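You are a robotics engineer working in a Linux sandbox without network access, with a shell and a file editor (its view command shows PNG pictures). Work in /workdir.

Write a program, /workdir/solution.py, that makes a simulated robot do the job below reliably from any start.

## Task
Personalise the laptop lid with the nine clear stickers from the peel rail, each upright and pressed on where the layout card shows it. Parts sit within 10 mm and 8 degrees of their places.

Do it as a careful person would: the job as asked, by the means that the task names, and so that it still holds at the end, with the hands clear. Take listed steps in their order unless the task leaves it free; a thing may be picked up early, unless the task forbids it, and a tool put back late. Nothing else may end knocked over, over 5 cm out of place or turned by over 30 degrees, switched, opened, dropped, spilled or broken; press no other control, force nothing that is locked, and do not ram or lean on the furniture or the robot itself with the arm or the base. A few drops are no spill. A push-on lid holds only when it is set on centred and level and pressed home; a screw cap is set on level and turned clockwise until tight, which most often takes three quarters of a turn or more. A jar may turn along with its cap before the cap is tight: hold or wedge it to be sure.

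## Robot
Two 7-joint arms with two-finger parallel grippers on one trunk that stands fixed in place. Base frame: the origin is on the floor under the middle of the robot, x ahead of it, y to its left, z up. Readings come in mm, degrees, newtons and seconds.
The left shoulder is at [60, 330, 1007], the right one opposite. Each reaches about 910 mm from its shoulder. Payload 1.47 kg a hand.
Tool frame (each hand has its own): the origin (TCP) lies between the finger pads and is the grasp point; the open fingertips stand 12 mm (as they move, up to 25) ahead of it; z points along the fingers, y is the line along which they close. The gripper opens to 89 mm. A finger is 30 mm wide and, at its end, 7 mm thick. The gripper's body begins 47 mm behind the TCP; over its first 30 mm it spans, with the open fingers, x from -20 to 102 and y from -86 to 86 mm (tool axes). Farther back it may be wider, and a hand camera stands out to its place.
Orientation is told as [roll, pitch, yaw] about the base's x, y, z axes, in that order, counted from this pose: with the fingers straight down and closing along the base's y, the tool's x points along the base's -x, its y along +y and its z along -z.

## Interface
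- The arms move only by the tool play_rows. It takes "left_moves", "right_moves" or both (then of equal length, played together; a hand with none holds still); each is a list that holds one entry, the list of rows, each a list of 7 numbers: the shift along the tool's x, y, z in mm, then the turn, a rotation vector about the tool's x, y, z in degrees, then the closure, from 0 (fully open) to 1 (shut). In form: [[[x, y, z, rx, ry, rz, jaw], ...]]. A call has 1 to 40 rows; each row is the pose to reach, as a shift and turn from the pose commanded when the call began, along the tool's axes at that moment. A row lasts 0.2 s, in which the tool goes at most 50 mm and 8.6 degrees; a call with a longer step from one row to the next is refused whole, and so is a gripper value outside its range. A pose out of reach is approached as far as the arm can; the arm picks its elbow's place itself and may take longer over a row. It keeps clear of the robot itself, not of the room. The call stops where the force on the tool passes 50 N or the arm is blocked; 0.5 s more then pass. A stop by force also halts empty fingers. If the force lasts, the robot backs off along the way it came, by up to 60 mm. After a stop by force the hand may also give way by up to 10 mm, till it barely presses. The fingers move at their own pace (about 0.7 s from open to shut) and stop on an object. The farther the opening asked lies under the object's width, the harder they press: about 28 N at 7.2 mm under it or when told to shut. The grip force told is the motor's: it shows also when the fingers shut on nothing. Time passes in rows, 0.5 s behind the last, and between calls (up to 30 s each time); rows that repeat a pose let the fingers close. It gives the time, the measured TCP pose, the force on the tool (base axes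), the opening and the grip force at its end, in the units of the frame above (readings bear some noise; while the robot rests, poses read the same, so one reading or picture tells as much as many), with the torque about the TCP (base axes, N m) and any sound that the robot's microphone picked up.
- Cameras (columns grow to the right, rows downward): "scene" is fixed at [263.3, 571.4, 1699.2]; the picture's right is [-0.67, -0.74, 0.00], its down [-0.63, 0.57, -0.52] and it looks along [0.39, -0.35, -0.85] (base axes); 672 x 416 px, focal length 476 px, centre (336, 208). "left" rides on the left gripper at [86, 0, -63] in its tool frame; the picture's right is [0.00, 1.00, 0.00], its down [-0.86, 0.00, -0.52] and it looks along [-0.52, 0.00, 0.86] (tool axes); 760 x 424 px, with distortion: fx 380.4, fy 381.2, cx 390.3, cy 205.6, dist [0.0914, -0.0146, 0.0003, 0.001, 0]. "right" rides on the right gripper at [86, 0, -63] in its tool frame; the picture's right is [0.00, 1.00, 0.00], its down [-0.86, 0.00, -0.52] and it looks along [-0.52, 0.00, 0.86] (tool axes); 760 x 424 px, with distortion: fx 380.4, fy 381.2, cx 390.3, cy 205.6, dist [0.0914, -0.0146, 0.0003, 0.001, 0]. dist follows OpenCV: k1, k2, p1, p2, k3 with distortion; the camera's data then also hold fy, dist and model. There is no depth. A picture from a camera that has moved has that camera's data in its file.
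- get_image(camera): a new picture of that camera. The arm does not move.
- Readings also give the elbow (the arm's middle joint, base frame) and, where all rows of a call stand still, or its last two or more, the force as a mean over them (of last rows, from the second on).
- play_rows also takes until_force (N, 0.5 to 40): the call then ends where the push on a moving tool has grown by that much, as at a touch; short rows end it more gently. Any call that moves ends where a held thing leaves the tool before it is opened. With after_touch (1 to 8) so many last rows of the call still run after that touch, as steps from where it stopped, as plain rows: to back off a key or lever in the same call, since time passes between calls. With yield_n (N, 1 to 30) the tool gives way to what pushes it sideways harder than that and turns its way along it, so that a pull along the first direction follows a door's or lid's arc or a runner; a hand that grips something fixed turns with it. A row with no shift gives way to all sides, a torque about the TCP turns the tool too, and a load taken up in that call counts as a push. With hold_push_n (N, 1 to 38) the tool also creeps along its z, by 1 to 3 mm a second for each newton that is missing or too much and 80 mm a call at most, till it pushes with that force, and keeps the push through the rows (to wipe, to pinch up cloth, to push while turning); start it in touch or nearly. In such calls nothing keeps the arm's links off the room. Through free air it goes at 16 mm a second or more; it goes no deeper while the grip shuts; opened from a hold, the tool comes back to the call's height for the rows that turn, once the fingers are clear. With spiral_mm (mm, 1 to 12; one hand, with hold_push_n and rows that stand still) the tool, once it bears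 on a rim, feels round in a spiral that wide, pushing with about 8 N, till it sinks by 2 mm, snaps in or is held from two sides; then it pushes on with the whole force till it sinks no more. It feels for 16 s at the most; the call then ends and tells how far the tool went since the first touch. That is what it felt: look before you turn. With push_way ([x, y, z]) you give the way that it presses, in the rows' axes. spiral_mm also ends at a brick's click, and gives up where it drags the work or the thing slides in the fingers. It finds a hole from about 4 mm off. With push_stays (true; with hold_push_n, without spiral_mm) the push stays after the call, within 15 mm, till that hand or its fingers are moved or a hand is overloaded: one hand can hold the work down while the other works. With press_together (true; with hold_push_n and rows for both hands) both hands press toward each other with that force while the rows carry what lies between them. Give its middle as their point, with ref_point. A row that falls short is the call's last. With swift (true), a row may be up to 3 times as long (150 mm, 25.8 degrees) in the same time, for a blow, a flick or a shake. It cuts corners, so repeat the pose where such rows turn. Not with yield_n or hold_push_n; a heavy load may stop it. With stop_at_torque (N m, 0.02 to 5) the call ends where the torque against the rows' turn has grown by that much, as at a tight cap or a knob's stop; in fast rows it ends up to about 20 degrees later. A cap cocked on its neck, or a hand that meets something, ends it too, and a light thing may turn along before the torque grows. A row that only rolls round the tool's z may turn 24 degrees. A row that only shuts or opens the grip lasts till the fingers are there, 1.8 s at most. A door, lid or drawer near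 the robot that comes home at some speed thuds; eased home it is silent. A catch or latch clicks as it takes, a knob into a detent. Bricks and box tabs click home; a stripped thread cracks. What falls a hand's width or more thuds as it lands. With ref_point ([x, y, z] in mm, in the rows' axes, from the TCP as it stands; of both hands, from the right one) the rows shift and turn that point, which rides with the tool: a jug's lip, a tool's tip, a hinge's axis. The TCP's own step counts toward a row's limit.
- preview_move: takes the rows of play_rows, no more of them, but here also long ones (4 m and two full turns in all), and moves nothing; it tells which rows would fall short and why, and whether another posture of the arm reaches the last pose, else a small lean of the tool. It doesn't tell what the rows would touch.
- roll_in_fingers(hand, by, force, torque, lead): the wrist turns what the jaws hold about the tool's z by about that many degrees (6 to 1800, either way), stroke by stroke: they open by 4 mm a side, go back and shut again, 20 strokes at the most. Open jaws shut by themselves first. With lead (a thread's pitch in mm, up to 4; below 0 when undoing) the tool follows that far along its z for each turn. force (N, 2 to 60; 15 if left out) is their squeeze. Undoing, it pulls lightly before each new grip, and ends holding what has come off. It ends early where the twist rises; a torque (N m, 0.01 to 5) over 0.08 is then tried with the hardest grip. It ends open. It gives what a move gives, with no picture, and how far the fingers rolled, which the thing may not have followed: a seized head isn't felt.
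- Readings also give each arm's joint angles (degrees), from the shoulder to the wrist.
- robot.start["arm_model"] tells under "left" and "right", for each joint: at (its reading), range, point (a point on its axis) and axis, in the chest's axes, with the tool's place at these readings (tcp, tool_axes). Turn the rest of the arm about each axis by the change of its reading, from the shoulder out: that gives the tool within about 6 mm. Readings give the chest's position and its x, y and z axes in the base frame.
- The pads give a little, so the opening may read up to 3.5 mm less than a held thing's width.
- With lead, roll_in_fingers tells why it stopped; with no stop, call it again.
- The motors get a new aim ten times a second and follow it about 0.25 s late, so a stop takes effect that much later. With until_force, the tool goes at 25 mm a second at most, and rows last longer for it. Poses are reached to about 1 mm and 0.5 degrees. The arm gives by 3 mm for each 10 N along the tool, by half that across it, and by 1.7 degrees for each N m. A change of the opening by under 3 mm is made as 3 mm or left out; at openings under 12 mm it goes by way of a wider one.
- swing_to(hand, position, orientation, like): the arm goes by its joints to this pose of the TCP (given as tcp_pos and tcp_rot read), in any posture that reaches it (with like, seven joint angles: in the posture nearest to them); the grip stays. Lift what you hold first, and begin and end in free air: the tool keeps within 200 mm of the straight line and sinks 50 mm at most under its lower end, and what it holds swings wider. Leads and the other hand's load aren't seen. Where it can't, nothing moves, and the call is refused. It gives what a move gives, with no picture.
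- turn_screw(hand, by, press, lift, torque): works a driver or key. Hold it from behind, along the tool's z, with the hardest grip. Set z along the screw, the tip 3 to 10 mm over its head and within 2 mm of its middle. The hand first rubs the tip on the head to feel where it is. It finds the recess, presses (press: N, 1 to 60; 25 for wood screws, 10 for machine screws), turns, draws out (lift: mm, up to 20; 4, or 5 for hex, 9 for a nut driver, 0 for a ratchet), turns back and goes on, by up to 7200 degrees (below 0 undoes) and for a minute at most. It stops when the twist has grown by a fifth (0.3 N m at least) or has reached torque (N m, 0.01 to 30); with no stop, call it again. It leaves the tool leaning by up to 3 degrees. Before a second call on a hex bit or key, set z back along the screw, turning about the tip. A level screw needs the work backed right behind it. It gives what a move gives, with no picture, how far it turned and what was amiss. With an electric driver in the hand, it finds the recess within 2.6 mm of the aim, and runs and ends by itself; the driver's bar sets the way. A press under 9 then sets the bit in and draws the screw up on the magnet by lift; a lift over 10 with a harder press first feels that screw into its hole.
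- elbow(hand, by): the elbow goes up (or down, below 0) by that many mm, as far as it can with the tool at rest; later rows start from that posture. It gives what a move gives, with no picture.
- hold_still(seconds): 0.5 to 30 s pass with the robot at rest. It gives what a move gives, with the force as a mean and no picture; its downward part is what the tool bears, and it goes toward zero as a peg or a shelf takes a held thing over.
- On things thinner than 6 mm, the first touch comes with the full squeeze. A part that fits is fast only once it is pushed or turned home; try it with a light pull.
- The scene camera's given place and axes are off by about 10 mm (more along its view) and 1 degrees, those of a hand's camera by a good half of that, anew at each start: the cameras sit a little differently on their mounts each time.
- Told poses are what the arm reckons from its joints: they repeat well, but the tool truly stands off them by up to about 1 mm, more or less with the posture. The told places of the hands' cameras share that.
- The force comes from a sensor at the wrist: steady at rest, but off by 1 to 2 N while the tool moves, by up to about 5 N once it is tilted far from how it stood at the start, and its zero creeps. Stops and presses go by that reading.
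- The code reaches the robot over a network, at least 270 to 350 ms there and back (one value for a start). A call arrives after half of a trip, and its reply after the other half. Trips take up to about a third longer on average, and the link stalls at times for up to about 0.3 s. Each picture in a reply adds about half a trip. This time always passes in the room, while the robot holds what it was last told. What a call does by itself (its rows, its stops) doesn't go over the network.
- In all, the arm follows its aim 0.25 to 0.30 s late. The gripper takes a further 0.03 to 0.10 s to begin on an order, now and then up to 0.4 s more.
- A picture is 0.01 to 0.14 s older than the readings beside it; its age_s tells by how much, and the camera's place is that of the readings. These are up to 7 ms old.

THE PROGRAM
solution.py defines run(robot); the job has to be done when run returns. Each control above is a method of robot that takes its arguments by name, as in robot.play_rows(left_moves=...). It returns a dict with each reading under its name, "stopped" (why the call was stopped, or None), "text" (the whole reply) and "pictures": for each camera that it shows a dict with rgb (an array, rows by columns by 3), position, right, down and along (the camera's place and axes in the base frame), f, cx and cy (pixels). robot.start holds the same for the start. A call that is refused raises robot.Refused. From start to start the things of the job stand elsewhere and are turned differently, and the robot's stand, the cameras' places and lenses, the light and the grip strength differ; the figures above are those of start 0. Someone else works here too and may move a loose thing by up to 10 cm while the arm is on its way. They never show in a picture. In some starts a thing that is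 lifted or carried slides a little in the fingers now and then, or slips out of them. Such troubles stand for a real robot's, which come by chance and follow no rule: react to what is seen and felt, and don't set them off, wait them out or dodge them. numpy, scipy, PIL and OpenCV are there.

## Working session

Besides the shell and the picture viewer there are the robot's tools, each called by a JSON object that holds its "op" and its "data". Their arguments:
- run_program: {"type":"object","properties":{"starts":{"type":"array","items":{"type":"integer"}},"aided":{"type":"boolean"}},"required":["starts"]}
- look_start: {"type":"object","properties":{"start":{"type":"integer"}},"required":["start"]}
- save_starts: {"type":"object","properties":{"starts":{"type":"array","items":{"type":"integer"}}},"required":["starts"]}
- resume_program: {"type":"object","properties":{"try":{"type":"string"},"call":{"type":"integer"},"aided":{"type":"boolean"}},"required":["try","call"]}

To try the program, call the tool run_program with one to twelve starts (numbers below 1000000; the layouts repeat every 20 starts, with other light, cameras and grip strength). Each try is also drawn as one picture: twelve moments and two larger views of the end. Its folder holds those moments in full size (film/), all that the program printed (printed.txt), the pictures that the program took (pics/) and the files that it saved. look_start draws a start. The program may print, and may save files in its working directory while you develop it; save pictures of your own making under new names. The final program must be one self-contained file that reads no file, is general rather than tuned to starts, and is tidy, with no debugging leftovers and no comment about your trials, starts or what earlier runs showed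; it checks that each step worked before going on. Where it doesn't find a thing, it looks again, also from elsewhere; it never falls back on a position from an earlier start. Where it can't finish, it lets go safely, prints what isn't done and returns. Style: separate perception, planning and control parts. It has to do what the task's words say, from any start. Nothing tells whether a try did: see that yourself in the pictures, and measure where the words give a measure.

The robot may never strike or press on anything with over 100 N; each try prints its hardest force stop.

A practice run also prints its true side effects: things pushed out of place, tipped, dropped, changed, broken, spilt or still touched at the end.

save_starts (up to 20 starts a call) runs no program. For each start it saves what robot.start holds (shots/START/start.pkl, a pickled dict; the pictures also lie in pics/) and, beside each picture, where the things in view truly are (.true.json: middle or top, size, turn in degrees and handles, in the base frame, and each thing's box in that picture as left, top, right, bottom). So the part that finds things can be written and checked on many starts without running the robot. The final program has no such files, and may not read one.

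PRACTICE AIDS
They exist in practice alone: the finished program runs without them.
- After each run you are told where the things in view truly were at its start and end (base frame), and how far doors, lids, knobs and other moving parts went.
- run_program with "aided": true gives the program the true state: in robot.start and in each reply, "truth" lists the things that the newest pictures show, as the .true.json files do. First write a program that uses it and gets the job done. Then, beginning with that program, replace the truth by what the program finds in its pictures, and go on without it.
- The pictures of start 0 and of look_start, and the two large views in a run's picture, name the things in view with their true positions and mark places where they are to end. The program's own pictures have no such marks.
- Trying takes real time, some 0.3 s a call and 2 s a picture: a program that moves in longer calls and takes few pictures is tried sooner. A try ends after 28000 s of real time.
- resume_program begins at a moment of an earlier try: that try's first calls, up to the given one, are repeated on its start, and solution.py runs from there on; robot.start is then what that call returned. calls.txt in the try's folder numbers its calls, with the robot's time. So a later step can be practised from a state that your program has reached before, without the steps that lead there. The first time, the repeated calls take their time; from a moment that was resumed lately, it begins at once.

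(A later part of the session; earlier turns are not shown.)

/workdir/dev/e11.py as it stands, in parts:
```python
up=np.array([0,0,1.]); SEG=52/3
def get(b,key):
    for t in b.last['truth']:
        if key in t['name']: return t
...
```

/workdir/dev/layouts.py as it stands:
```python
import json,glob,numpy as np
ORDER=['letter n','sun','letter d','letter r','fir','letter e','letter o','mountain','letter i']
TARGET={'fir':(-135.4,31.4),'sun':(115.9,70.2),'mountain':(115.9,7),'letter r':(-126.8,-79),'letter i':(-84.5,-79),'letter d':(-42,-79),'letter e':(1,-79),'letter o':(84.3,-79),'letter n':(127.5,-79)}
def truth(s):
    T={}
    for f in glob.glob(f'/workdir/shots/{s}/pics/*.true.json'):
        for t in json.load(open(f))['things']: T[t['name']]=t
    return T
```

View /workdir/viz/a.png

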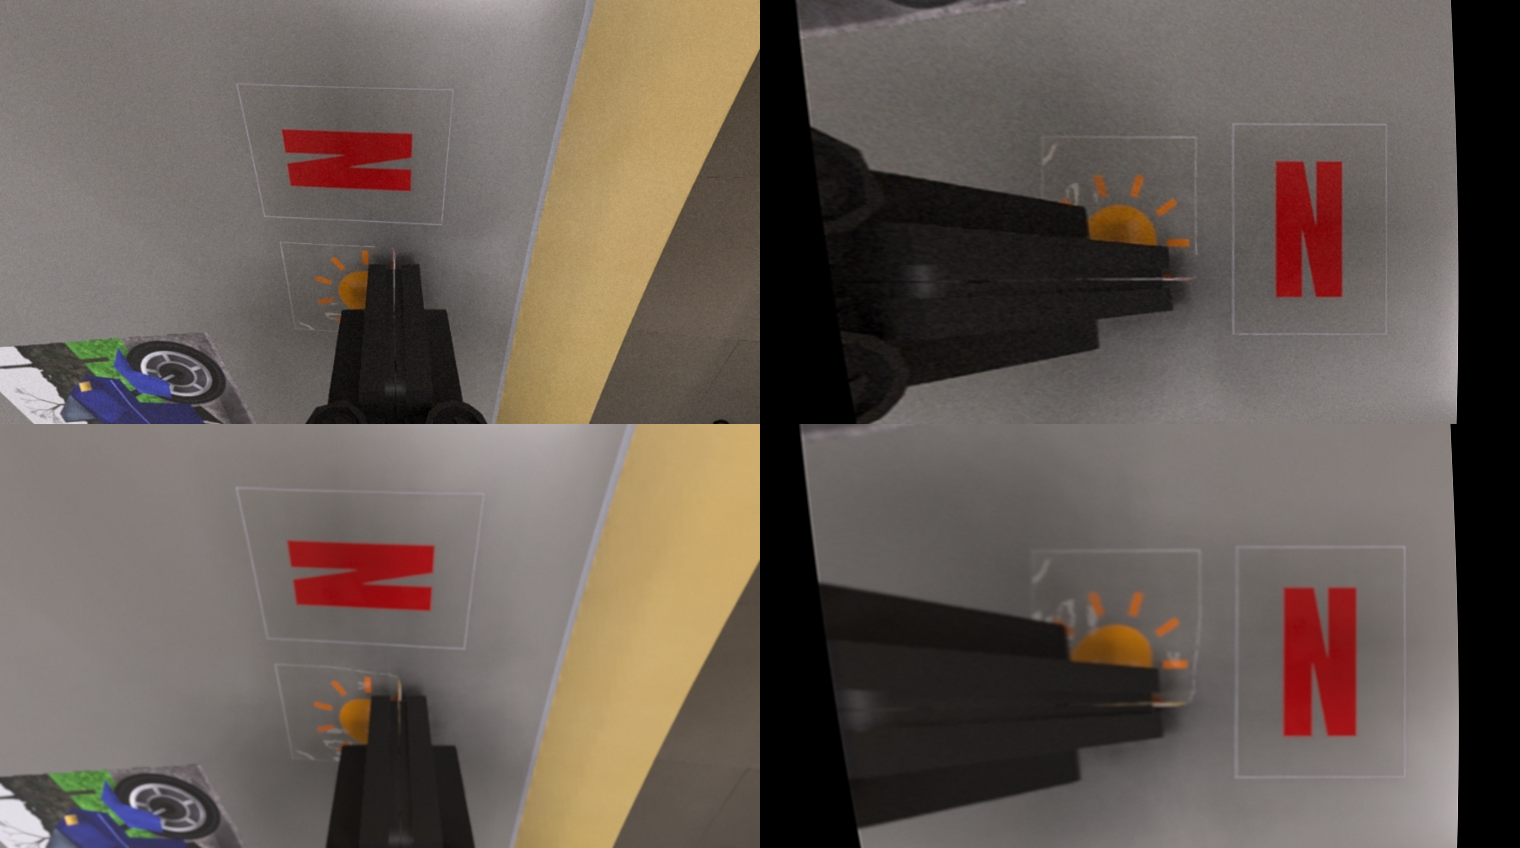

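```bash
cd /workdir/dev; python - <<'EOF'
import cv2,numpy as np,pickle
ims=[cv2.resize(cv2.imread(f'/workdir/shots/{s}/pics/000_scene.png'),(560,347)) for s in (1,4,6,9,14,16)]
cv2.imwrite('/workdir/viz/a.png',np.vstack([np.hstack(ims[:3]),np.hstack(ims[3:])]))
for s in (0,1,4,9,14):
    S=pickle.load(open(f'/workdir/shots/{s}/start.pkl','rb'))
    print(s,S['left_tcp_pos'],S['left_tcp_rot'],S['right_tcp_pos'],S['right_tcp_rot'],S['chest position'])
print({k:v for k,v in S['pictures']['left'].items() if k!='rgb'})
print(S.keys())
from layouts import *
for s in range(20):
    for k,t in truth(s).items():
        if not('clear' in k and 'hello' not in k) and s in (14,): print(k,t['centre'],t.get('size'),t.get('foot_top_z'))
print([ (s,truth(s)['layout card']['centre'][:2],truth(s)['layout card']['yaw']) for s in range(20) if 'layout card' in truth(s)])
EOF
```

```text
0 [359.6, 155.8, 1098.5] [0.0, 0.0, 0.0] [434.6, -159.8, 1058.4] [0.0, -0.1, -0.1] [0.1, 0.1, 1007.1]
1 [432.3, 166.6, 1035.7] [0.1, -0.1, -0.1] [413.4, -208.4, 1080.1] [0.0, 0.0, -0.1] [-0.0, -0.0, 1006.9]
4 [445.2, 127.3, 1009.1] [0.0, 0.0, 0.0] [427.4, -272.7, 1097.3] [0.1, 0.0, -0.1] [0.1, 0.0, 1007.0]
9 [376.3, 108.2, 1092.2] [0.0, 0.0, 0.0] [389.4, -249.5, 1094.5] [0.0, 0.0, 0.0] [0.1, -0.2, 1007.0]
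14 [433.3, 164.0, 1064.6] [0.0, 0.1, 0.1] [412.2, -211.1, 1073.9] [0.0, 0.0, -0.1] [-0.1, -0.0, 1007.0]
{'position': array([ 347.6,  164. , 1127.4]), 'right': array([-1.e-03,  1.e+00,  4.e-04]), 'down': array([8.560e-01, 7.000e-04, 5.172e-01]), 'along': array([ 0.5172,  0.001 , -0.856 ]), 'f': 380.4, 'cx': 390.3, 'cy': 205.6, 'fy': 381.2, 'dist': array([ 0.0914, -0.0146,  0.0003,  0.001 ,  0.    ]), 'model': 'radial', 'age_s': 0.023}
dict_keys(['stopped', 'text', 'clock', 'left_tcp_pos', 'left_tcp_rot', 'left_wrist_force', 'left_wrist_torque', 'left_width', 'left_gripper_force', 'left_joint angles', 'left_elbow', 'right_tcp_pos', 'right_tcp_rot', 'right_wrist_force', 'right_wrist_torque', 'right_width', 'right_gripper_force', 'right_joint angles', 'right_elbow', 'chest position', 'chest axes', 'pictures', 'arm_model'])
laptop [695.0, 285.0, 753.0] [358.0, 258.0, 26.0] [740.0, 765.0]
sticker peel rail [653.0, -177.0, 775.0] [460.0, 83.0, 70.0] [740.0, 810.0]
laptop lid [696.0, 285.0, 772.0] None None
motorbike sticker [716.0, 307.0, 778.0] [150.0, 100.0, 0.0] [777.0, 778.0]
[]
```

View /workdir/viz/a.png

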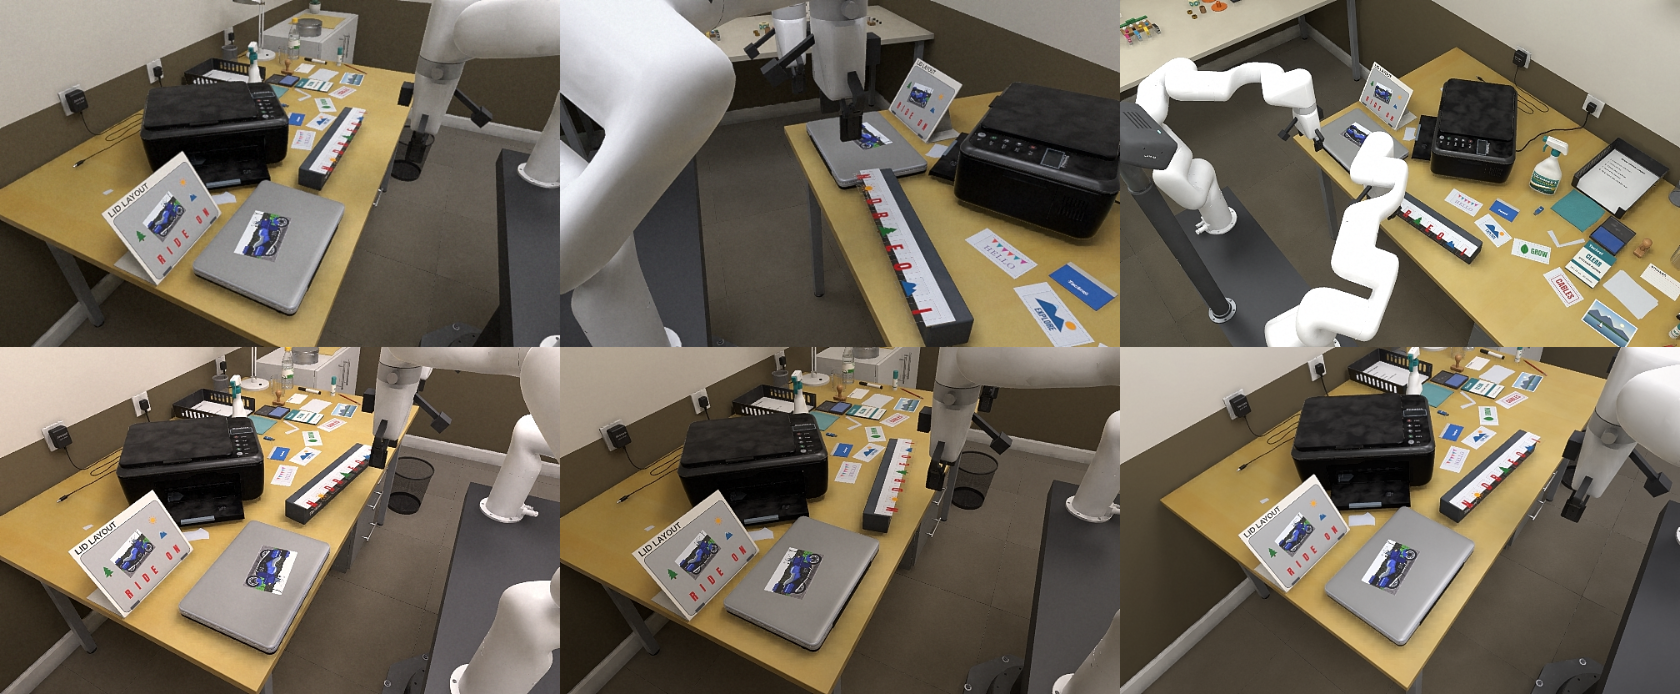

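```bash
mkdir -p /workdir/dev/src; cd /workdir/dev/src; cat > 10_geometry.py <<'EOF'
import itertools
from dataclasses import dataclass

import cv2
import numpy as np
from scipy.optimize import least_squares, linear_sum_assignment
from scipy.spatial.transform import Rotation

# ----------------------------------------------------------------------------
# Dimensions and geometry (mm, degrees, newtons; base frame unless stated)
# ----------------------------------------------------------------------------

UP = np.array([0.0, 0.0, 1.0])
FINGERS_DOWN = np.diag([-1.0, 1.0, -1.0])       # tool axes at roll = pitch = yaw = 0
FINGERTIP = 24.2                                # from the TCP to the nearly shut tips
FINGER_THICKNESS = 7.0
FULL_OPENING = 89.0
CAMERA_SEAT = np.array([86.0, 0.0, -63.0])      # hand camera, tool frame
CAMERA_CLEAR_RAY = np.array([-0.40, 0.0, 0.917])

STICKER_LENGTH = 52.0
STICKER_WIDTH = 38.0
TAB = STICKER_LENGTH / 3                        # the end part that folds up in the fingers
GRIP_DEPTH = 14.0
WORK_HEIGHT = 790.0                             # rough level of lid and rail, for the first search


class Trouble(Exception):
    """A step did not work out."""


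def turn(axis, degrees):
    return Rotation.from_euler(axis, degrees, degrees=True).as_matrix()


def heading_vector(heading):
    return turn("z", heading)[:, 0]


def heading_of(vector):
    return float(np.degrees(np.arctan2(vector[1], vector[0])))


def wrapped(degrees):
    return (degrees + 180.0) % 360.0 - 180.0


def hand_axes(heading, dip, spin):
    """Fingers point along `heading`, `dip` below level.

    `spin` puts the camera behind (0), to the right (90), ahead (180) or to the left (-90).
    """
    return turn("z", heading) @ turn("y", dip - 90) @ turn("z", spin) @ FINGERS_DOWN


@dataclass
class Pose:
    position: np.ndarray
    axes: np.ndarray

    def shifted(self, shift):
        return Pose(self.position + shift, self.axes)

    def turn_to(self, other):
        """Rotation vector to the other pose, in this pose's axes."""
        return Rotation.from_matrix(self.axes.T @ other.axes).as_rotvec(degrees=True)

    def is_near(self, other, mm, degrees):
        return (np.linalg.norm(other.position - self.position) < mm
                and np.linalg.norm(self.turn_to(other)) < degrees)


@dataclass
class Spot:
    """A place on a level surface, with the heading that is 'up' for what lies there."""
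    position: np.ndarray
    heading: float

    def point(self, ahead, left):
        return self.position + turn("z", self.heading) @ [ahead, left, 0.0]

    def moved(self, ahead, left, degrees=0.0):
        return Spot(self.point(ahead, left), wrapped(self.heading + degrees))

    def offset_of(self, other):
        """(ahead, left, degrees) that lead from this spot to the other."""
        ahead, left, _ = turn("z", -self.heading) @ (other.position - self.position)
        return np.array([ahead, left, wrapped(other.heading - self.heading)])

    def is_near(self, other, mm, degrees):
        offset = self.offset_of(other)
        return np.hypot(*offset[:2]) < mm and abs(offset[2]) < degrees


class Kinematics:
    """The joints of one arm, from the model that the robot tells."""

    def __init__(self, start, side):
        model = start["arm_model"][side]
        chest, origin = np.array(start["chest axes"]).T, np.array(start["chest position"])
        self.rest = np.array(model["at"], float)
        self.limits = np.array(model["range"], float)
        self.points = np.array(model["point"]) @ chest.T + origin
        axes = np.array(model["axis"]) @ chest.T
        self.axes = axes / np.linalg.norm(axes, axis=1, keepdims=True)
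        tool_axes = Rotation.from_matrix(chest @ np.array(model["tool_axes"]).T).as_matrix()
        self.tool = Pose(chest @ model["tcp"] + origin, tool_axes)

    def forward(self, joints):
        """The tool's pose and the Jacobian (turns weighted as a 300 mm lever)."""
        turns = Rotation.from_rotvec(self.axes * (joints - self.rest)[:, None], degrees=True).as_matrix()
        rotation, shift = np.eye(3), np.zeros(3)
        points, axes = np.empty((7, 3)), np.empty((7, 3))
        for i in range(7):
            points[i], axes[i] = rotation @ self.points[i] + shift, rotation @ self.axes[i]
            rotation = rotation @ turns[i]
            shift = points[i] - rotation @ self.points[i]
        pose = Pose(rotation @ self.tool.position + shift, rotation @ self.tool.axes)
        return pose, np.vstack([np.cross(axes, pose.position - points).T, 300 * axes.T])

    def solve(self, goal, seed):
        joints = np.array(seed, float)
        for _ in range(40):
            pose, jacobian = self.forward(joints)
            error = np.r_[goal.position - pose.position, 300 * cv2.Rodrigues(goal.axes @ pose.axes.T)[0].ravel()]
            if np.abs(error).max() < 0.5:
                return joints
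            step = np.degrees(jacobian.T @ np.linalg.solve(jacobian @ jacobian.T + 100 * np.eye(6), error))
            joints = np.clip(joints + step * min(1, 30 / np.abs(step).max()), *(self.limits + [6, -6]).T)
        return None

    def strain(self, joints):
        """Low for postures far from the joints' ends and from singularities, with the elbow up."""
        room = np.minimum(joints - self.limits[:, 0], self.limits[:, 1] - joints)
        dexterity = np.linalg.svd(self.forward(joints)[1], compute_uv=False)[-1]
        return np.sum((15 / room) ** 2) + (60 / dexterity) ** 2 + (joints[2] / 50) ** 2

    def posture(self, poses, current=None):
        """Easiest joint angles at the first pose from which the others follow, or None."""
        bearing = heading_of(poses[0].position - self.points[1])
        base = self.rest[0] + wrapped(bearing - heading_of(self.tool.position - self.points[1]))
        base = bearing + self.base_offset if hasattr(self, "base_offset") else base
        best, lowest = None, np.inf
        for wrist, bend, roll in itertools.product((-100, 0, 100), (50, -50), (-90, 90)):
            chain = [np.array([base, 10, 0, 110, wrist, bend, roll], float)]
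            for pose in poses:
                chain.append(self.solve(pose, chain[-1]))
                if chain[-1] is None:
                    break
            else:
                cost = max(self.strain(joints) for joints in chain[1:])
                if current is not None:
                    cost += np.abs(chain[1] - current).max() / 150
                if cost < lowest:
                    best, lowest = chain[1], cost
        return best
EOF
cd /workdir/dev; python - <<'EOF'
exec(open('src/10_geometry.py').read())
import pickle,time
S=pickle.load(open('/workdir/shots/0/start.pkl','rb'))
np.set_printoptions(precision=1,suppress=True,linewidth=160)
for side in('left','right'):
    K=Kinematics(S,side); print(K.points,K.axes,K.limits.T)
    for j1 in (0,40):
        print(side,j1,K.forward(np.array([j1,10,0,110,0,60,0.]))[0])
EOF
```

```text
[[  60.2  330.1 1007.1]
 [  60.2  330.1 1007.1]
 [  -6.6  450.2 1265.9]
 [  32.   422.8 1288.5]
 [ 302.3  205.9 1345.1]
 [ 302.3  205.9 1345.1]
 [ 359.6  155.9 1248.2]] [[ 0.   0.  -1. ]
 [ 0.9  0.5  0. ]
 [ 0.2 -0.4 -0.9]
 [ 0.6  0.7 -0.2]
 [-0.8  0.7  0.1]
 [ 0.7  0.8  0. ]
 [-0.   0.   1. ]] [[-175. -116. -175.   -3. -175.  -95. -175.]
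 [ 175.  118.  175.  181.  175.  178.  175.]]
left 0 Pose(position=array([574. , 330. , 935.6]), axes=array([[ 1.,  0.,  0.],
       [ 0., -1., -0.],
       [ 0.,  0., -1.]]))
left 40 Pose(position=array([453.7,  -0.3, 935.6]), axes=array([[ 0.8, -0.6,  0. ],
       [-0.6, -0.8, -0. ],
       [ 0. ,  0. , -1. ]]))
[[  60.  -329.9 1007.1]
 [  60.  -329.9 1007.1]
 [  50.9 -444.2 1276.7]
 [  93.8 -416.9 1289.8]
 [ 376.4 -208.9 1305.3]
 [ 376.4 -208.9 1305.3]
 [ 434.5 -159.8 1208.4]] [[ 0.   0.   1. ]
 [-1.   0.1  0. ]
 [-0.  -0.4  0.9]
 [-0.6  0.8  0.3]
 [ 0.8  0.6 -0.2]
 [-0.6  0.8 -0. ]
 [ 0.  -0.  -1. ]] [[-175. -116. -175.   -3. -175.  -95. -175.]
 [ 175.  118.  175.  181.  175.  178.  175.]]
right 0 Pose(position=array([ 574. , -330.1,  935.6]), axes=array([[ 1., -0., -0.],
       [-0., -1.,  0.],
       [-0., -0., -1.]]))
right 40 Pose(position=array([453.9,   0.3, 935.6]), axes=array([[ 0.8,  0.6, -0. ],
       [ 0.6, -0.8, -0. ],
       [-0. , -0. , -1. ]]))
```

```bash
cd /workdir/dev/src; python - <<'EOF'
s=open('10_geometry.py').read()
a=s.index("        bearing = heading_of"); b=s.index("        best, lowest")
s=s[:a]+"        base = heading_of(poses[0].position - self.points[1]) * self.axes[0, 2]\n"+s[b:]
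open('10_geometry.py','w').write(s)
EOF
cat > 20_picture.py <<'EOF'


# ----------------------------------------------------------------------------
# Perception
# ----------------------------------------------------------------------------

@dataclass
class Sheet:
    """A rectangle on a plane that a picture can be resampled onto, `scale` pixels a mm."""
    centre: np.ndarray
    right: np.ndarray
    up: np.ndarray
    width: float
    height: float
    scale: float

    @classmethod
    def level(cls, spot, width, height, scale):
        ahead = heading_vector(spot.heading)
        return cls(spot.position, np.cross(ahead, UP), ahead, width, height, scale)

    @property
    def shape(self):
        return round(self.height * self.scale), round(self.width * self.scale)

    def points(self, pixels):
        flat = (np.asarray(pixels, float) - (np.array(self.shape[::-1]) - 1) / 2) / self.scale
        return self.centre + flat[..., :1] * self.right - flat[..., 1:] * self.up

    def grid(self):
        rows, columns = np.indices(self.shape)
        return self.points(np.dstack([columns, rows]))


class Mount:
    """How a hand camera truly sits, against its told place: shift and turn in its own axes."""

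    def __init__(self):
        self.error = np.zeros(6)

    def correct(self, position, axes):
        return (position + axes @ self.error[:3],
                axes @ cv2.Rodrigues(np.radians(self.error[3:]))[0])


class Picture:
    def __init__(self, data, mount):
        self.rgb = np.ascontiguousarray(data["rgb"])
        self.mount = mount
        self.told_position = np.array(data["position"], float)
        self.told_axes = Rotation.from_matrix(
            np.column_stack([data["right"], data["down"], data["along"]])).as_matrix()
        self.lens = np.array([[data["f"], 0, data["cx"]], [0, data.get("fy", data["f"]), data["cy"]], [0, 0, 1]])
        self.distortion = np.array(data.get("dist", np.zeros(5)), float)

    @property
    def camera(self):
        return self.mount.correct(self.told_position, self.told_axes)

    def project(self, points):
        """Pixels of points; those far outside the view get pixels outside the picture."""
        position, axes = self.camera
        local = (np.asarray(points, float) - position) @ axes
        depth = np.maximum(local[..., 2], 1e-3)
        x, y = np.clip(local[..., 0] / depth, -1.3, 1.3), np.clip(local[..., 1] / depth, -1.0, 1.0)
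        k1, k2, p1, p2, k3 = self.distortion
        r2 = x * x + y * y
        gain = 1 + r2 * (k1 + r2 * (k2 + r2 * k3))
        bent = np.stack([x * gain + 2 * p1 * x * y + p2 * (r2 + 2 * x * x),
                         y * gain + 2 * p2 * x * y + p1 * (r2 + 2 * y * y)], axis=-1)
        return bent * np.diag(self.lens)[:2] + self.lens[:2, 2]

    def rays(self, pixels):
        flat = cv2.undistortPoints(np.asarray(pixels, float).reshape(-1, 1, 2), self.lens, self.distortion)
        return np.c_[flat[:, 0], np.ones(len(flat))] @ self.camera[1].T

    def hits(self, pixels, origin, normal):
        """Where the pixels' rays meet a plane."""
        position, rays = self.camera[0], self.rays(pixels)
        return position + rays * (((origin - position) @ normal) / (rays @ normal))[:, None]

    def resample(self, sheet):
        """The picture as seen on the sheet, and a mask of where it has data."""
        pixels = self.project(sheet.grid()).astype(np.float32)
        image = cv2.remap(self.rgb, pixels, None, cv2.INTER_CUBIC)
        seen = ((pixels > 1) & (pixels < np.array(self.rgb.shape[1::-1]) - 2)).all(axis=-1)
        return image, seen
EOF
cat > 50_control.py <<'EOF'


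# ----------------------------------------------------------------------------
# Control
# ----------------------------------------------------------------------------

class Arm:
    """Moves one hand in base-frame poses and keeps its latest readings."""

    def __init__(self, robot, side, readings):
        self.robot, self.side, self.readings = robot, side, readings
        self.kinematics = Kinematics(robot.start, side)
        self.mount = Mount()
        self.opening = FULL_OPENING

    def reading(self, name):
        return self.readings[f"{self.side}_{name}"]

    @property
    def pose(self):
        return Pose(np.array(self.reading("tcp_pos"), float), turn("xyz", self.reading("tcp_rot")) @ FINGERS_DOWN)

    @property
    def joints(self):
        return np.array(self.reading("joint angles"), float)

    def holds_film(self):
        """With shut fingers: whether something lies between them."""
        return self.opening == 0 and self.reading("width") > 0.15

    def photograph(self):
        return Picture(self.robot.get_image(camera=self.side)["pictures"][self.side], self.mount)

    def follow(self, way, step=40.0, **options):
        """Go through `way`: poses, and numbers, which set the opening where the hand then is."""
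        start = last = self.pose
        opening, rows = self.opening, []
        for goal in way:
            if not isinstance(goal, Pose):
                goal, opening = last, goal
            shift, rotation = goal.position - last.position, last.turn_to(goal)
            count = int(max(np.linalg.norm(shift) / step, np.linalg.norm(rotation) / 8)) + 1
            for share in np.arange(1, count + 1) / count:
                here = Pose(last.position + share * shift,
                            last.axes @ Rotation.from_rotvec(share * rotation, degrees=True).as_matrix())
                rows.append([*(start.axes.T @ (here.position - start.position)).tolist(),
                             *start.turn_to(here).tolist(), 1 - opening / FULL_OPENING])
            last = goal
        if "hold_push_n" in options:
            options["push_way"] = (start.axes.T @ -UP).tolist()
        self.readings.update(self.robot.play_rows(**{f"{self.side}_moves": [rows]}, **options))
        self.opening = opening

    def move(self, way, step=40.0, within=2.0):
        """Follow `way` through free air and make sure that the hand has come to its end."""
        goal = [pose for pose in way if isinstance(pose, Pose)][-1]
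        self.follow(way, step)
        if self.pose.is_near(goal, 12, 5) and not self.pose.is_near(goal, within, 1) and not self.readings["stopped"]:
            self.follow([goal, goal])
        if not self.pose.is_near(goal, within + 2, 2):
            raise Trouble(f"the {self.side} hand did not reach its pose ({self.readings['stopped']})")

    def set_opening(self, opening):
        if opening != self.opening:
            self.follow([opening])

    def posture(self, poses):
        return self.kinematics.posture(poses, self.joints)

    def travel(self, poses):
        """Go through free air to the first pose, in a posture from which the others can follow."""
        goal, posture = poses[0], self.posture(poses)
        if posture is None:
            raise Trouble(f"a pose is out of the {self.side} arm's reach")
        angles = Rotation.from_matrix(goal.axes @ FINGERS_DOWN).as_euler("xyz", degrees=True)
        try:
            self.readings.update(self.robot.swing_to(hand=self.side, position=goal.position.tolist(),
                                                     orientation=angles.tolist(), like=posture.tolist()))
        except self.robot.Refused as refusal:
            print("REFUSED", refusal)
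        if not self.pose.is_near(goal, 4, 2):
            self.move([goal])
EOF
cd ..; cat > d1.py <<'EOF'

import pickle,time
def aim(axes,target,distance):
    return Pose(np.array(target)-axes@(CAMERA_SEAT+distance*CAMERA_CLEAR_RAY),axes)
def run(robot):
    rd=dict(robot.start); L=Arm(robot,'left',rd); R=Arm(robot,'right',rd)
    T={t['name']:t for t in robot.start['truth']}; out={}
    def say(a,n): print('##',n,rd['clock'],a.reading('tcp_pos'),a.joints,flush=True)
    def shot(n,pose=None,swing=True):
        try:
            if pose is not None: L.travel([pose]) if swing else L.move([pose])
        except Trouble as e: print('##',n,e); return
        r=robot.get_image(camera='left'); out[n]=r['pictures']['left']; T.update({t['name']:t for t in r['truth']}); say(L,n)
        out[n]['tool']=(L.pose.position,L.pose.axes)
    R.travel([Pose(np.array([300,-600,1080.]),hand_axes(-45,90,45))]); say(R,'park')
    shot('over1',aim(hand_axes(0,85,0),[730,300,780],520))
    shot('over2',aim(hand_axes(-20,85,20),[610,-130,800],450))
    lap=np.array(T['laptop']['centre']); bike=np.array(T['motorbike sticker']['centre'])
    card=np.array(T['layout card']['centre']) if 'layout card' in T else None; ch=T['layout card']['yaw']+90
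    shot('card1',aim(hand_axes(ch,60,0),card,240))
    shot('card2',aim(hand_axes(ch+22,68,0),card,240))
    shot('card3',aim(hand_axes(ch-22,68,0),card,240))
    shot('lid1',aim(hand_axes(0,88,0),bike,260))
    shot('lid2',aim(hand_axes(0,75,90),bike,250))
    shot('lid3',aim(hand_axes(0,62,180),bike,260))
    shot('lid4',aim(hand_axes(0,75,-90),bike,250)) 
    shot('lid5',aim(hand_axes(0,65,0),bike,270))
    for n,(a,l) in dict(hoverR=(-88,127),hoverN=(-88,-127),hoverS=(61,-116),hoverF=(22,135)).items():
        if n=='hoverR': L.set_opening(0)
        shot(n,Pose(np.array([lap[0]+a,lap[1]+l,777.5+95]),hand_axes(0,85,90)),swing=False if n!='hoverR' else True)
    L.move([L.pose.shifted(70*UP),FULL_OPENING])
    rail=Spot(np.array(T['sticker peel rail']['centre'])*[1,1,0]+810*UP,T['sticker peel rail']['yaw']+90)
    shot('rail1',aim(hand_axes(rail.heading,90,0),rail.point(-38,100),250))
    shot('rail2',aim(hand_axes(rail.heading-25,85,25),rail.point(-38,-90),270))
    shot('rail3',aim(hand_axes(-45,65,45),rail.point(-38,-150),300))
    L.set_opening(30)
    for i in (0,3,5):
        ax=hand_axes(rail.heading,30,90); g=Pose(rail.point(-38-26+TAB,200-50*i)-ax[:,2]*(TAB-GRIP_DEPTH+FINGERTIP),ax)
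        pre=g.shifted(-45*ax[:,2]+35*UP)
        L.travel([pre.shifted(50*UP),pre,g]); say(L,'swing')
        shot(f'pre{i}',pre,False)
        L.move([pre.shifted(50*UP)])
    pickle.dump((out,T),open('data.pkl','wb'))
    print('\n'*3000)
EOF
cat > mk2.sh <<'EOF'
#!/bin/bash
cat /workdir/dev/src/*.py "$@" > /workdir/solution.py
EOF
chmod +x mk2.sh; ./mk2.sh d1.py
```

```text
(no output)
```

{"op": "run_program", "data": {"starts": [14,9], "aided": true}}

```text
start 14: the program crashed; ended at 10 s after 3 calls; force stops 0; side effects: none; picture: runs/015_start14/film.png
truly, at the start (base frame, mm): laptop middle [695.0, 285.0, 753.0], turned 90.0 degrees; clear letter n sticker middle [576.0, 11.0, 810.0], turned -78.0 degrees; clear sun sticker middle [586.0, -38.0, 810.0], turned -78.0 degrees; clear letter d sticker middle [596.0, -87.0, 810.0], turned -78.0 degrees; clear letter r sticker middle [606.0, -136.0, 810.0], turned -78.0 degrees; clear fir sticker middle [616.0, -185.0, 810.0], turned -78.0 degrees; clear letter e sticker middle [626.0, -234.0, 810.0], turned -78.0 degrees; clear letter o sticker middle [636.0, -283.0, 810.0], turned -78.0 degrees; clear mountain sticker middle [646.0, -332.0, 810.0], turned -78.0 degrees; clear letter i sticker middle [656.0, -381.0, 810.0], turned -78.0 degrees; sticker peel rail middle [653.0, -177.0, 775.0], turned -78.0 degrees; laptop lid middle [696.0, 285.0, 772.0], turned to -0.0 degrees (shut 0.0, open 100.0); motorbike sticker middle [716.0, 307.0, 778.0], turned -81.0 degrees
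truly, at the end (base frame, mm): laptop middle [695.0, 285.0, 753.0], turned 90.0 degrees; clear letter n sticker middle [576.0, 11.0, 810.0], turned -78.0 degrees; clear sun sticker middle [586.0, -38.0, 810.0], turned -78.0 degrees; clear letter d sticker middle [596.0, -87.0, 810.0], turned -78.0 degrees; clear letter r sticker middle [606.0, -136.0, 810.0], turned -78.0 degrees; clear fir sticker middle [616.0, -185.0, 810.0], turned -78.0 degrees; clear letter e sticker middle [626.0, -234.0, 810.0], turned -78.0 degrees; clear letter o sticker middle [636.0, -283.0, 810.0], turned -78.0 degrees; clear mountain sticker middle [646.0, -332.0, 810.0], turned -78.0 degrees; clear letter i sticker middle [656.0, -381.0, 810.0], turned -78.0 degrees; sticker peel rail middle [653.0, -177.0, 775.0], turned -78.0 degrees
truly, parts that move: laptop lid turns from 0 (shut) to 100 (open) degrees: -0 at the start, -0 to -0 on the way, -0 at the end
## park 6.2 [300.0, -600.1, 1080.0] [-51.1 -22.7   2.2 120.6   0.9  82.1 130.9]
## over1 a pose is out of the left arm's reach
## over2 9.1 [487.8, -120.3, 1140.4] [  46.4   37.6    2.9   35.6   -4.6  102.4 -132.6]
Traceback (most recent call last):
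  File "solution.py", line 342, in run
    card=np.array(T['layout card']['centre']) if 'layout card' in T else None; ch=T['layout card']['yaw']+90
                                                                                  ~^^^^^^^^^^^^^^^
KeyError: 'layout card'

start 9: the program crashed; ended at 10 s after 3 calls; force stops 0; side effects: none; picture: runs/015_start9/film.png
truly, at the start (base frame, mm): laptop middle [596.0, 273.0, 753.0], turned -89.0 degrees; clear letter n sticker middle [578.0, -8.0, 810.0], turned -100.0 degrees; clear sun sticker middle [569.0, -57.0, 810.0], turned -100.0 degrees; clear letter d sticker middle [561.0, -107.0, 810.0], turned -100.0 degrees; clear letter r sticker middle [552.0, -156.0, 810.0], turned -100.0 degrees; clear fir sticker middle [544.0, -205.0, 810.0], turned -100.0 degrees; clear letter e sticker middle [535.0, -255.0, 810.0], turned -100.0 degrees; clear letter o sticker middle [527.0, -304.0, 810.0], turned -100.0 degrees; clear mountain sticker middle [518.0, -353.0, 810.0], turned -100.0 degrees; clear letter i sticker middle [510.0, -402.0, 810.0], turned -100.0 degrees; sticker peel rail middle [581.0, -212.0, 775.0], turned -100.0 degrees; motorbike sticker middle [576.0, 250.0, 778.0], turned 100.0 degrees; laptop lid middle [595.0, 273.0, 772.0], turned to -0.0 degrees (shut 0.0, open 100.0)
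truly, at the end (base frame, mm): laptop middle [596.0, 273.0, 753.0], turned -89.0 degrees; clear letter n sticker middle [578.0, -8.0, 810.0], turned -100.0 degrees; clear sun sticker middle [569.0, -57.0, 810.0], turned -100.0 degrees; clear letter d sticker middle [561.0, -107.0, 810.0], turned -100.0 degrees; clear letter r sticker middle [552.0, -156.0, 810.0], turned -100.0 degrees; clear fir sticker middle [544.0, -205.0, 810.0], turned -100.0 degrees; clear letter e sticker middle [535.0, -255.0, 810.0], turned -100.0 degrees; clear letter o sticker middle [527.0, -304.0, 810.0], turned -100.0 degrees; clear mountain sticker middle [518.0, -353.0, 810.0], turned -100.0 degrees; clear letter i sticker middle [510.0, -402.0, 810.0], turned -100.0 degrees; sticker peel rail middle [581.0, -212.0, 775.0], turned -100.0 degrees; printer power button middle [826.0, -14.0, 913.0], slid to -0.0 (shut 0.0, open 2.0); printer copy button middle [844.0, -36.0, 913.0], slid to -0.0 (shut 0.0, open 2.0); printer scan button middle [861.0, -58.0, 913.0], slid to -0.0 (shut 0.0, open 2.0)
truly, parts that move: laptop lid turns from 0 (shut) to 100 (open) degrees: -0 at the start, -0 to -0 on the way, -0 at the end; printer power button slides from 0 (shut) to 2 (open) mm: -0 at the start, -0 to -0 on the way, -0 at the end; printer copy button slides from 0 (shut) to 2 (open) mm: -0 at the start, -0 to -0 on the way, -0 at the end; printer scan button slides from 0 (shut) to 2 (open) mm: -0 at the start, -0 to -0 on the way, -0 at the end
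## park 6.3 [300.0, -600.1, 1080.4] [-49.7 -22.5   1.1 120.4   0.4  82.3 131.4]
## over1 a pose is out of the left arm's reach
## over2 9.0 [488.1, -119.2, 1140.7] [  46.6   37.3    2.    36.    -3.7  102.2 -132.9]
Traceback (most recent call last):
  File "solution.py", line 342, in run
    card=np.array(T['layout card']['centre']) if 'layout card' in T else None; ch=T['layout card']['yaw']+90
                                                                                  ~^^^^^^^^^^^^^^^
KeyError: 'layout card'
```

```bash
for f in /workdir/runs/015*/printed.txt; do echo == $f; grep -v '^\s*$' $f | cut -c1-200 ; done
```

```text
== /workdir/runs/015_start14/printed.txt
## park 6.2 [300.0, -600.1, 1080.0] [-51.1 -22.7   2.2 120.6   0.9  82.1 130.9]
## over1 a pose is out of the left arm's reach
## over2 9.1 [487.8, -120.3, 1140.4] [  46.4   37.6    2.9   35.6   -4.6  102.4 -132.6]
Traceback (most recent call last):
  File "solution.py", line 342, in run
    card=np.array(T['layout card']['centre']) if 'layout card' in T else None; ch=T['layout card']['yaw']+90
                                                                                  ~^^^^^^^^^^^^^^^
KeyError: 'layout card'
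== /workdir/runs/015_start9/printed.txt
## park 6.3 [300.0, -600.1, 1080.4] [-49.7 -22.5   1.1 120.4   0.4  82.3 131.4]
## over1 a pose is out of the left arm's reach
## over2 9.0 [488.1, -119.2, 1140.7] [  46.6   37.3    2.    36.    -3.7  102.2 -132.9]
Traceback (most recent call last):
  File "solution.py", line 342, in run
    card=np.array(T['layout card']['centre']) if 'layout card' in T else None; ch=T['layout card']['yaw']+90
                                                                                  ~^^^^^^^^^^^^^^^
KeyError: 'layout card'
```

```bash
cd /workdir/dev; cat > d1.py <<'EOF'

import pickle,time
def aim(axes,target,distance):
    return Pose(np.array(target)-axes@(CAMERA_SEAT+distance*CAMERA_CLEAR_RAY),axes)
def options(target,distance,heading,dip,spins):
    return [aim(hand_axes(heading,d,s),target,distance) for d in (dip,dip-10,dip-20) for s in spins]
OVER=lambda:[options([740,310,780],520,0,85,(15,25,35)),options([610,-130,800],450,-20,85,(20,30))]
CARD=lambda card,ch:[options(card,240,ch+a,d,(0,15,-15,25,-25,35)) for a,d in((0,60),(22,68),(-22,68))]
LID=lambda bike:[options(bike,ds,0,d,s) for ds,d,s in((260,88,(20,30,40)),(250,75,(90,)),(260,62,(180,)),(250,75,(-90,-110)),(270,65,(20,30,40)))]
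RAIL=lambda rail:[options(rail.point(-38,100),250,rail.heading,90,(0,15,30)),options(rail.point(-38,-90),270,rail.heading-25,85,(25,)),options(rail.point(-38,-150),300,-45,65,(45,))]
def run(robot):
    rd=dict(robot.start); L=Arm(robot,'left',rd); R=Arm(robot,'right',rd)
    T={t['name']:t for t in robot.start['truth']}; out={}
    def say(a,n): print('##',n,rd['clock'],a.reading('tcp_pos'),a.joints,flush=True)
    def shot(n,pose=None,swing=True):
        if isinstance(pose,list): pose=next((p for p in pose if L.posture([p]) is not None),pose[0])
        try:
            if pose is not None: L.travel([pose]) if swing else L.move([pose])
        except Trouble as e: print('##',n,e); return
        r=robot.get_image(camera='left'); out[n]=r['pictures']['left']; T.update({t['name']:t for t in r['truth']}); say(L,n)
        out[n]['tool']=(L.pose.position,L.pose.axes)
    R.travel([Pose(np.array([300,-600,1080.]),hand_axes(-85,90,0))]); say(R,'park')
    for i,p in enumerate(OVER()): shot(f'over{i+1}',p)
    lap=np.array(T['laptop']['centre']); bike=np.array(T['motorbike sticker']['centre'])
    C=T.get('layout card',dict(centre=lap+[250,105,76],yaw=-90)); card=np.array(C['centre']); ch=C['yaw']+90
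    for i,p in enumerate(CARD(card,ch)): shot(f'card{i+1}',p)
    for i,p in enumerate(LID(bike)): shot(f'lid{i+1}',p)
    for n,(a,l) in dict(hoverR=(-88,127),hoverN=(-88,-127),hoverS=(61,-116),hoverF=(22,135)).items():
        if n=='hoverR': L.set_opening(0)
        shot(n,Pose(np.array([lap[0]+a,lap[1]+l,777.5+95]),hand_axes(0,80,90)),swing=False if n!='hoverR' else True)
    L.move([L.pose.shifted(70*UP-[60,0,0]),FULL_OPENING])
    rail=Spot(np.array(T['sticker peel rail']['centre'])*[1,1,0]+810*UP,T['sticker peel rail']['yaw']+90)
    for i,p in enumerate(RAIL(rail)): shot(f'rail{i+1}',p)
    L.set_opening(30)
    try:
      for i in (0,3,5):
        ax=hand_axes(rail.heading,30,90); g=Pose(rail.point(-38-26+TAB,200-50*i)-ax[:,2]*(TAB-GRIP_DEPTH+FINGERTIP),ax)
        pre=g.shifted(-45*ax[:,2]+35*UP)
        L.travel([pre.shifted(50*UP),pre,g]); say(L,'swing')
        shot(f'pre{i}',pre,False)
        L.move([pre.shifted(50*UP)])
    except Trouble as e: print('##',e)
    pickle.dump((out,T),open('data.pkl','wb'))
    print('\n'*3000)
EOF
./mk2.sh d1.py; cat > t1.py <<'EOF'
exec(open('/workdir/solution.py').read()); from layouts import *
S=pickle.load(open('/workdir/shots/0/start.pkl','rb')); K=Kinematics(S,'left')
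np.set_printoptions(precision=0,suppress=True,linewidth=160)
def first(o):
    for i,p in enumerate(o):
        if K.posture([p]) is not None: return i
t=time.time()
print([first(o) for o in OVER()])
for s in (0,4,6,9,14,16,19):
    T=truth(s); lap=np.array(T['laptop']['centre']); rail=Spot(np.array(T['sticker peel rail']['centre'])*[1,1,0]+810*UP,T['sticker peel rail']['yaw']+90)
    print(s,[first(o) for o in CARD(lap+[250,105,76],0)+LID(lap+[20,22,25])+RAIL(rail)],time.time()-t)
EOF
python t1.py
```

```text
[0, 0]
0 [0, 0, 6, 0, 0, 0, 0, 0, 0, 1, 0] 1.7255473136901855
4 [0, 0, 0, 0, 0, 0, 0, 0, 0, 1, 0] 2.720682144165039
6 [0, 6, 6, 0, 0, 0, 0, 0, 0, 2, 0] 5.231991291046143
9 [0, 0, 0, 0, 0, 0, 0, 0, 0, 1, 0] 6.226700305938721
14 [0, 6, 6, 0, 0, 0, 0, 0, 0, 2, 0] 9.025935411453247
16 [0, 6, 6, 0, 0, 0, 0, 0, 3, 2, 0] 12.072555303573608
19 [0, 6, 6, 0, 0, 0, 0, 0, 0, 0, 0] 14.253517150878906
```

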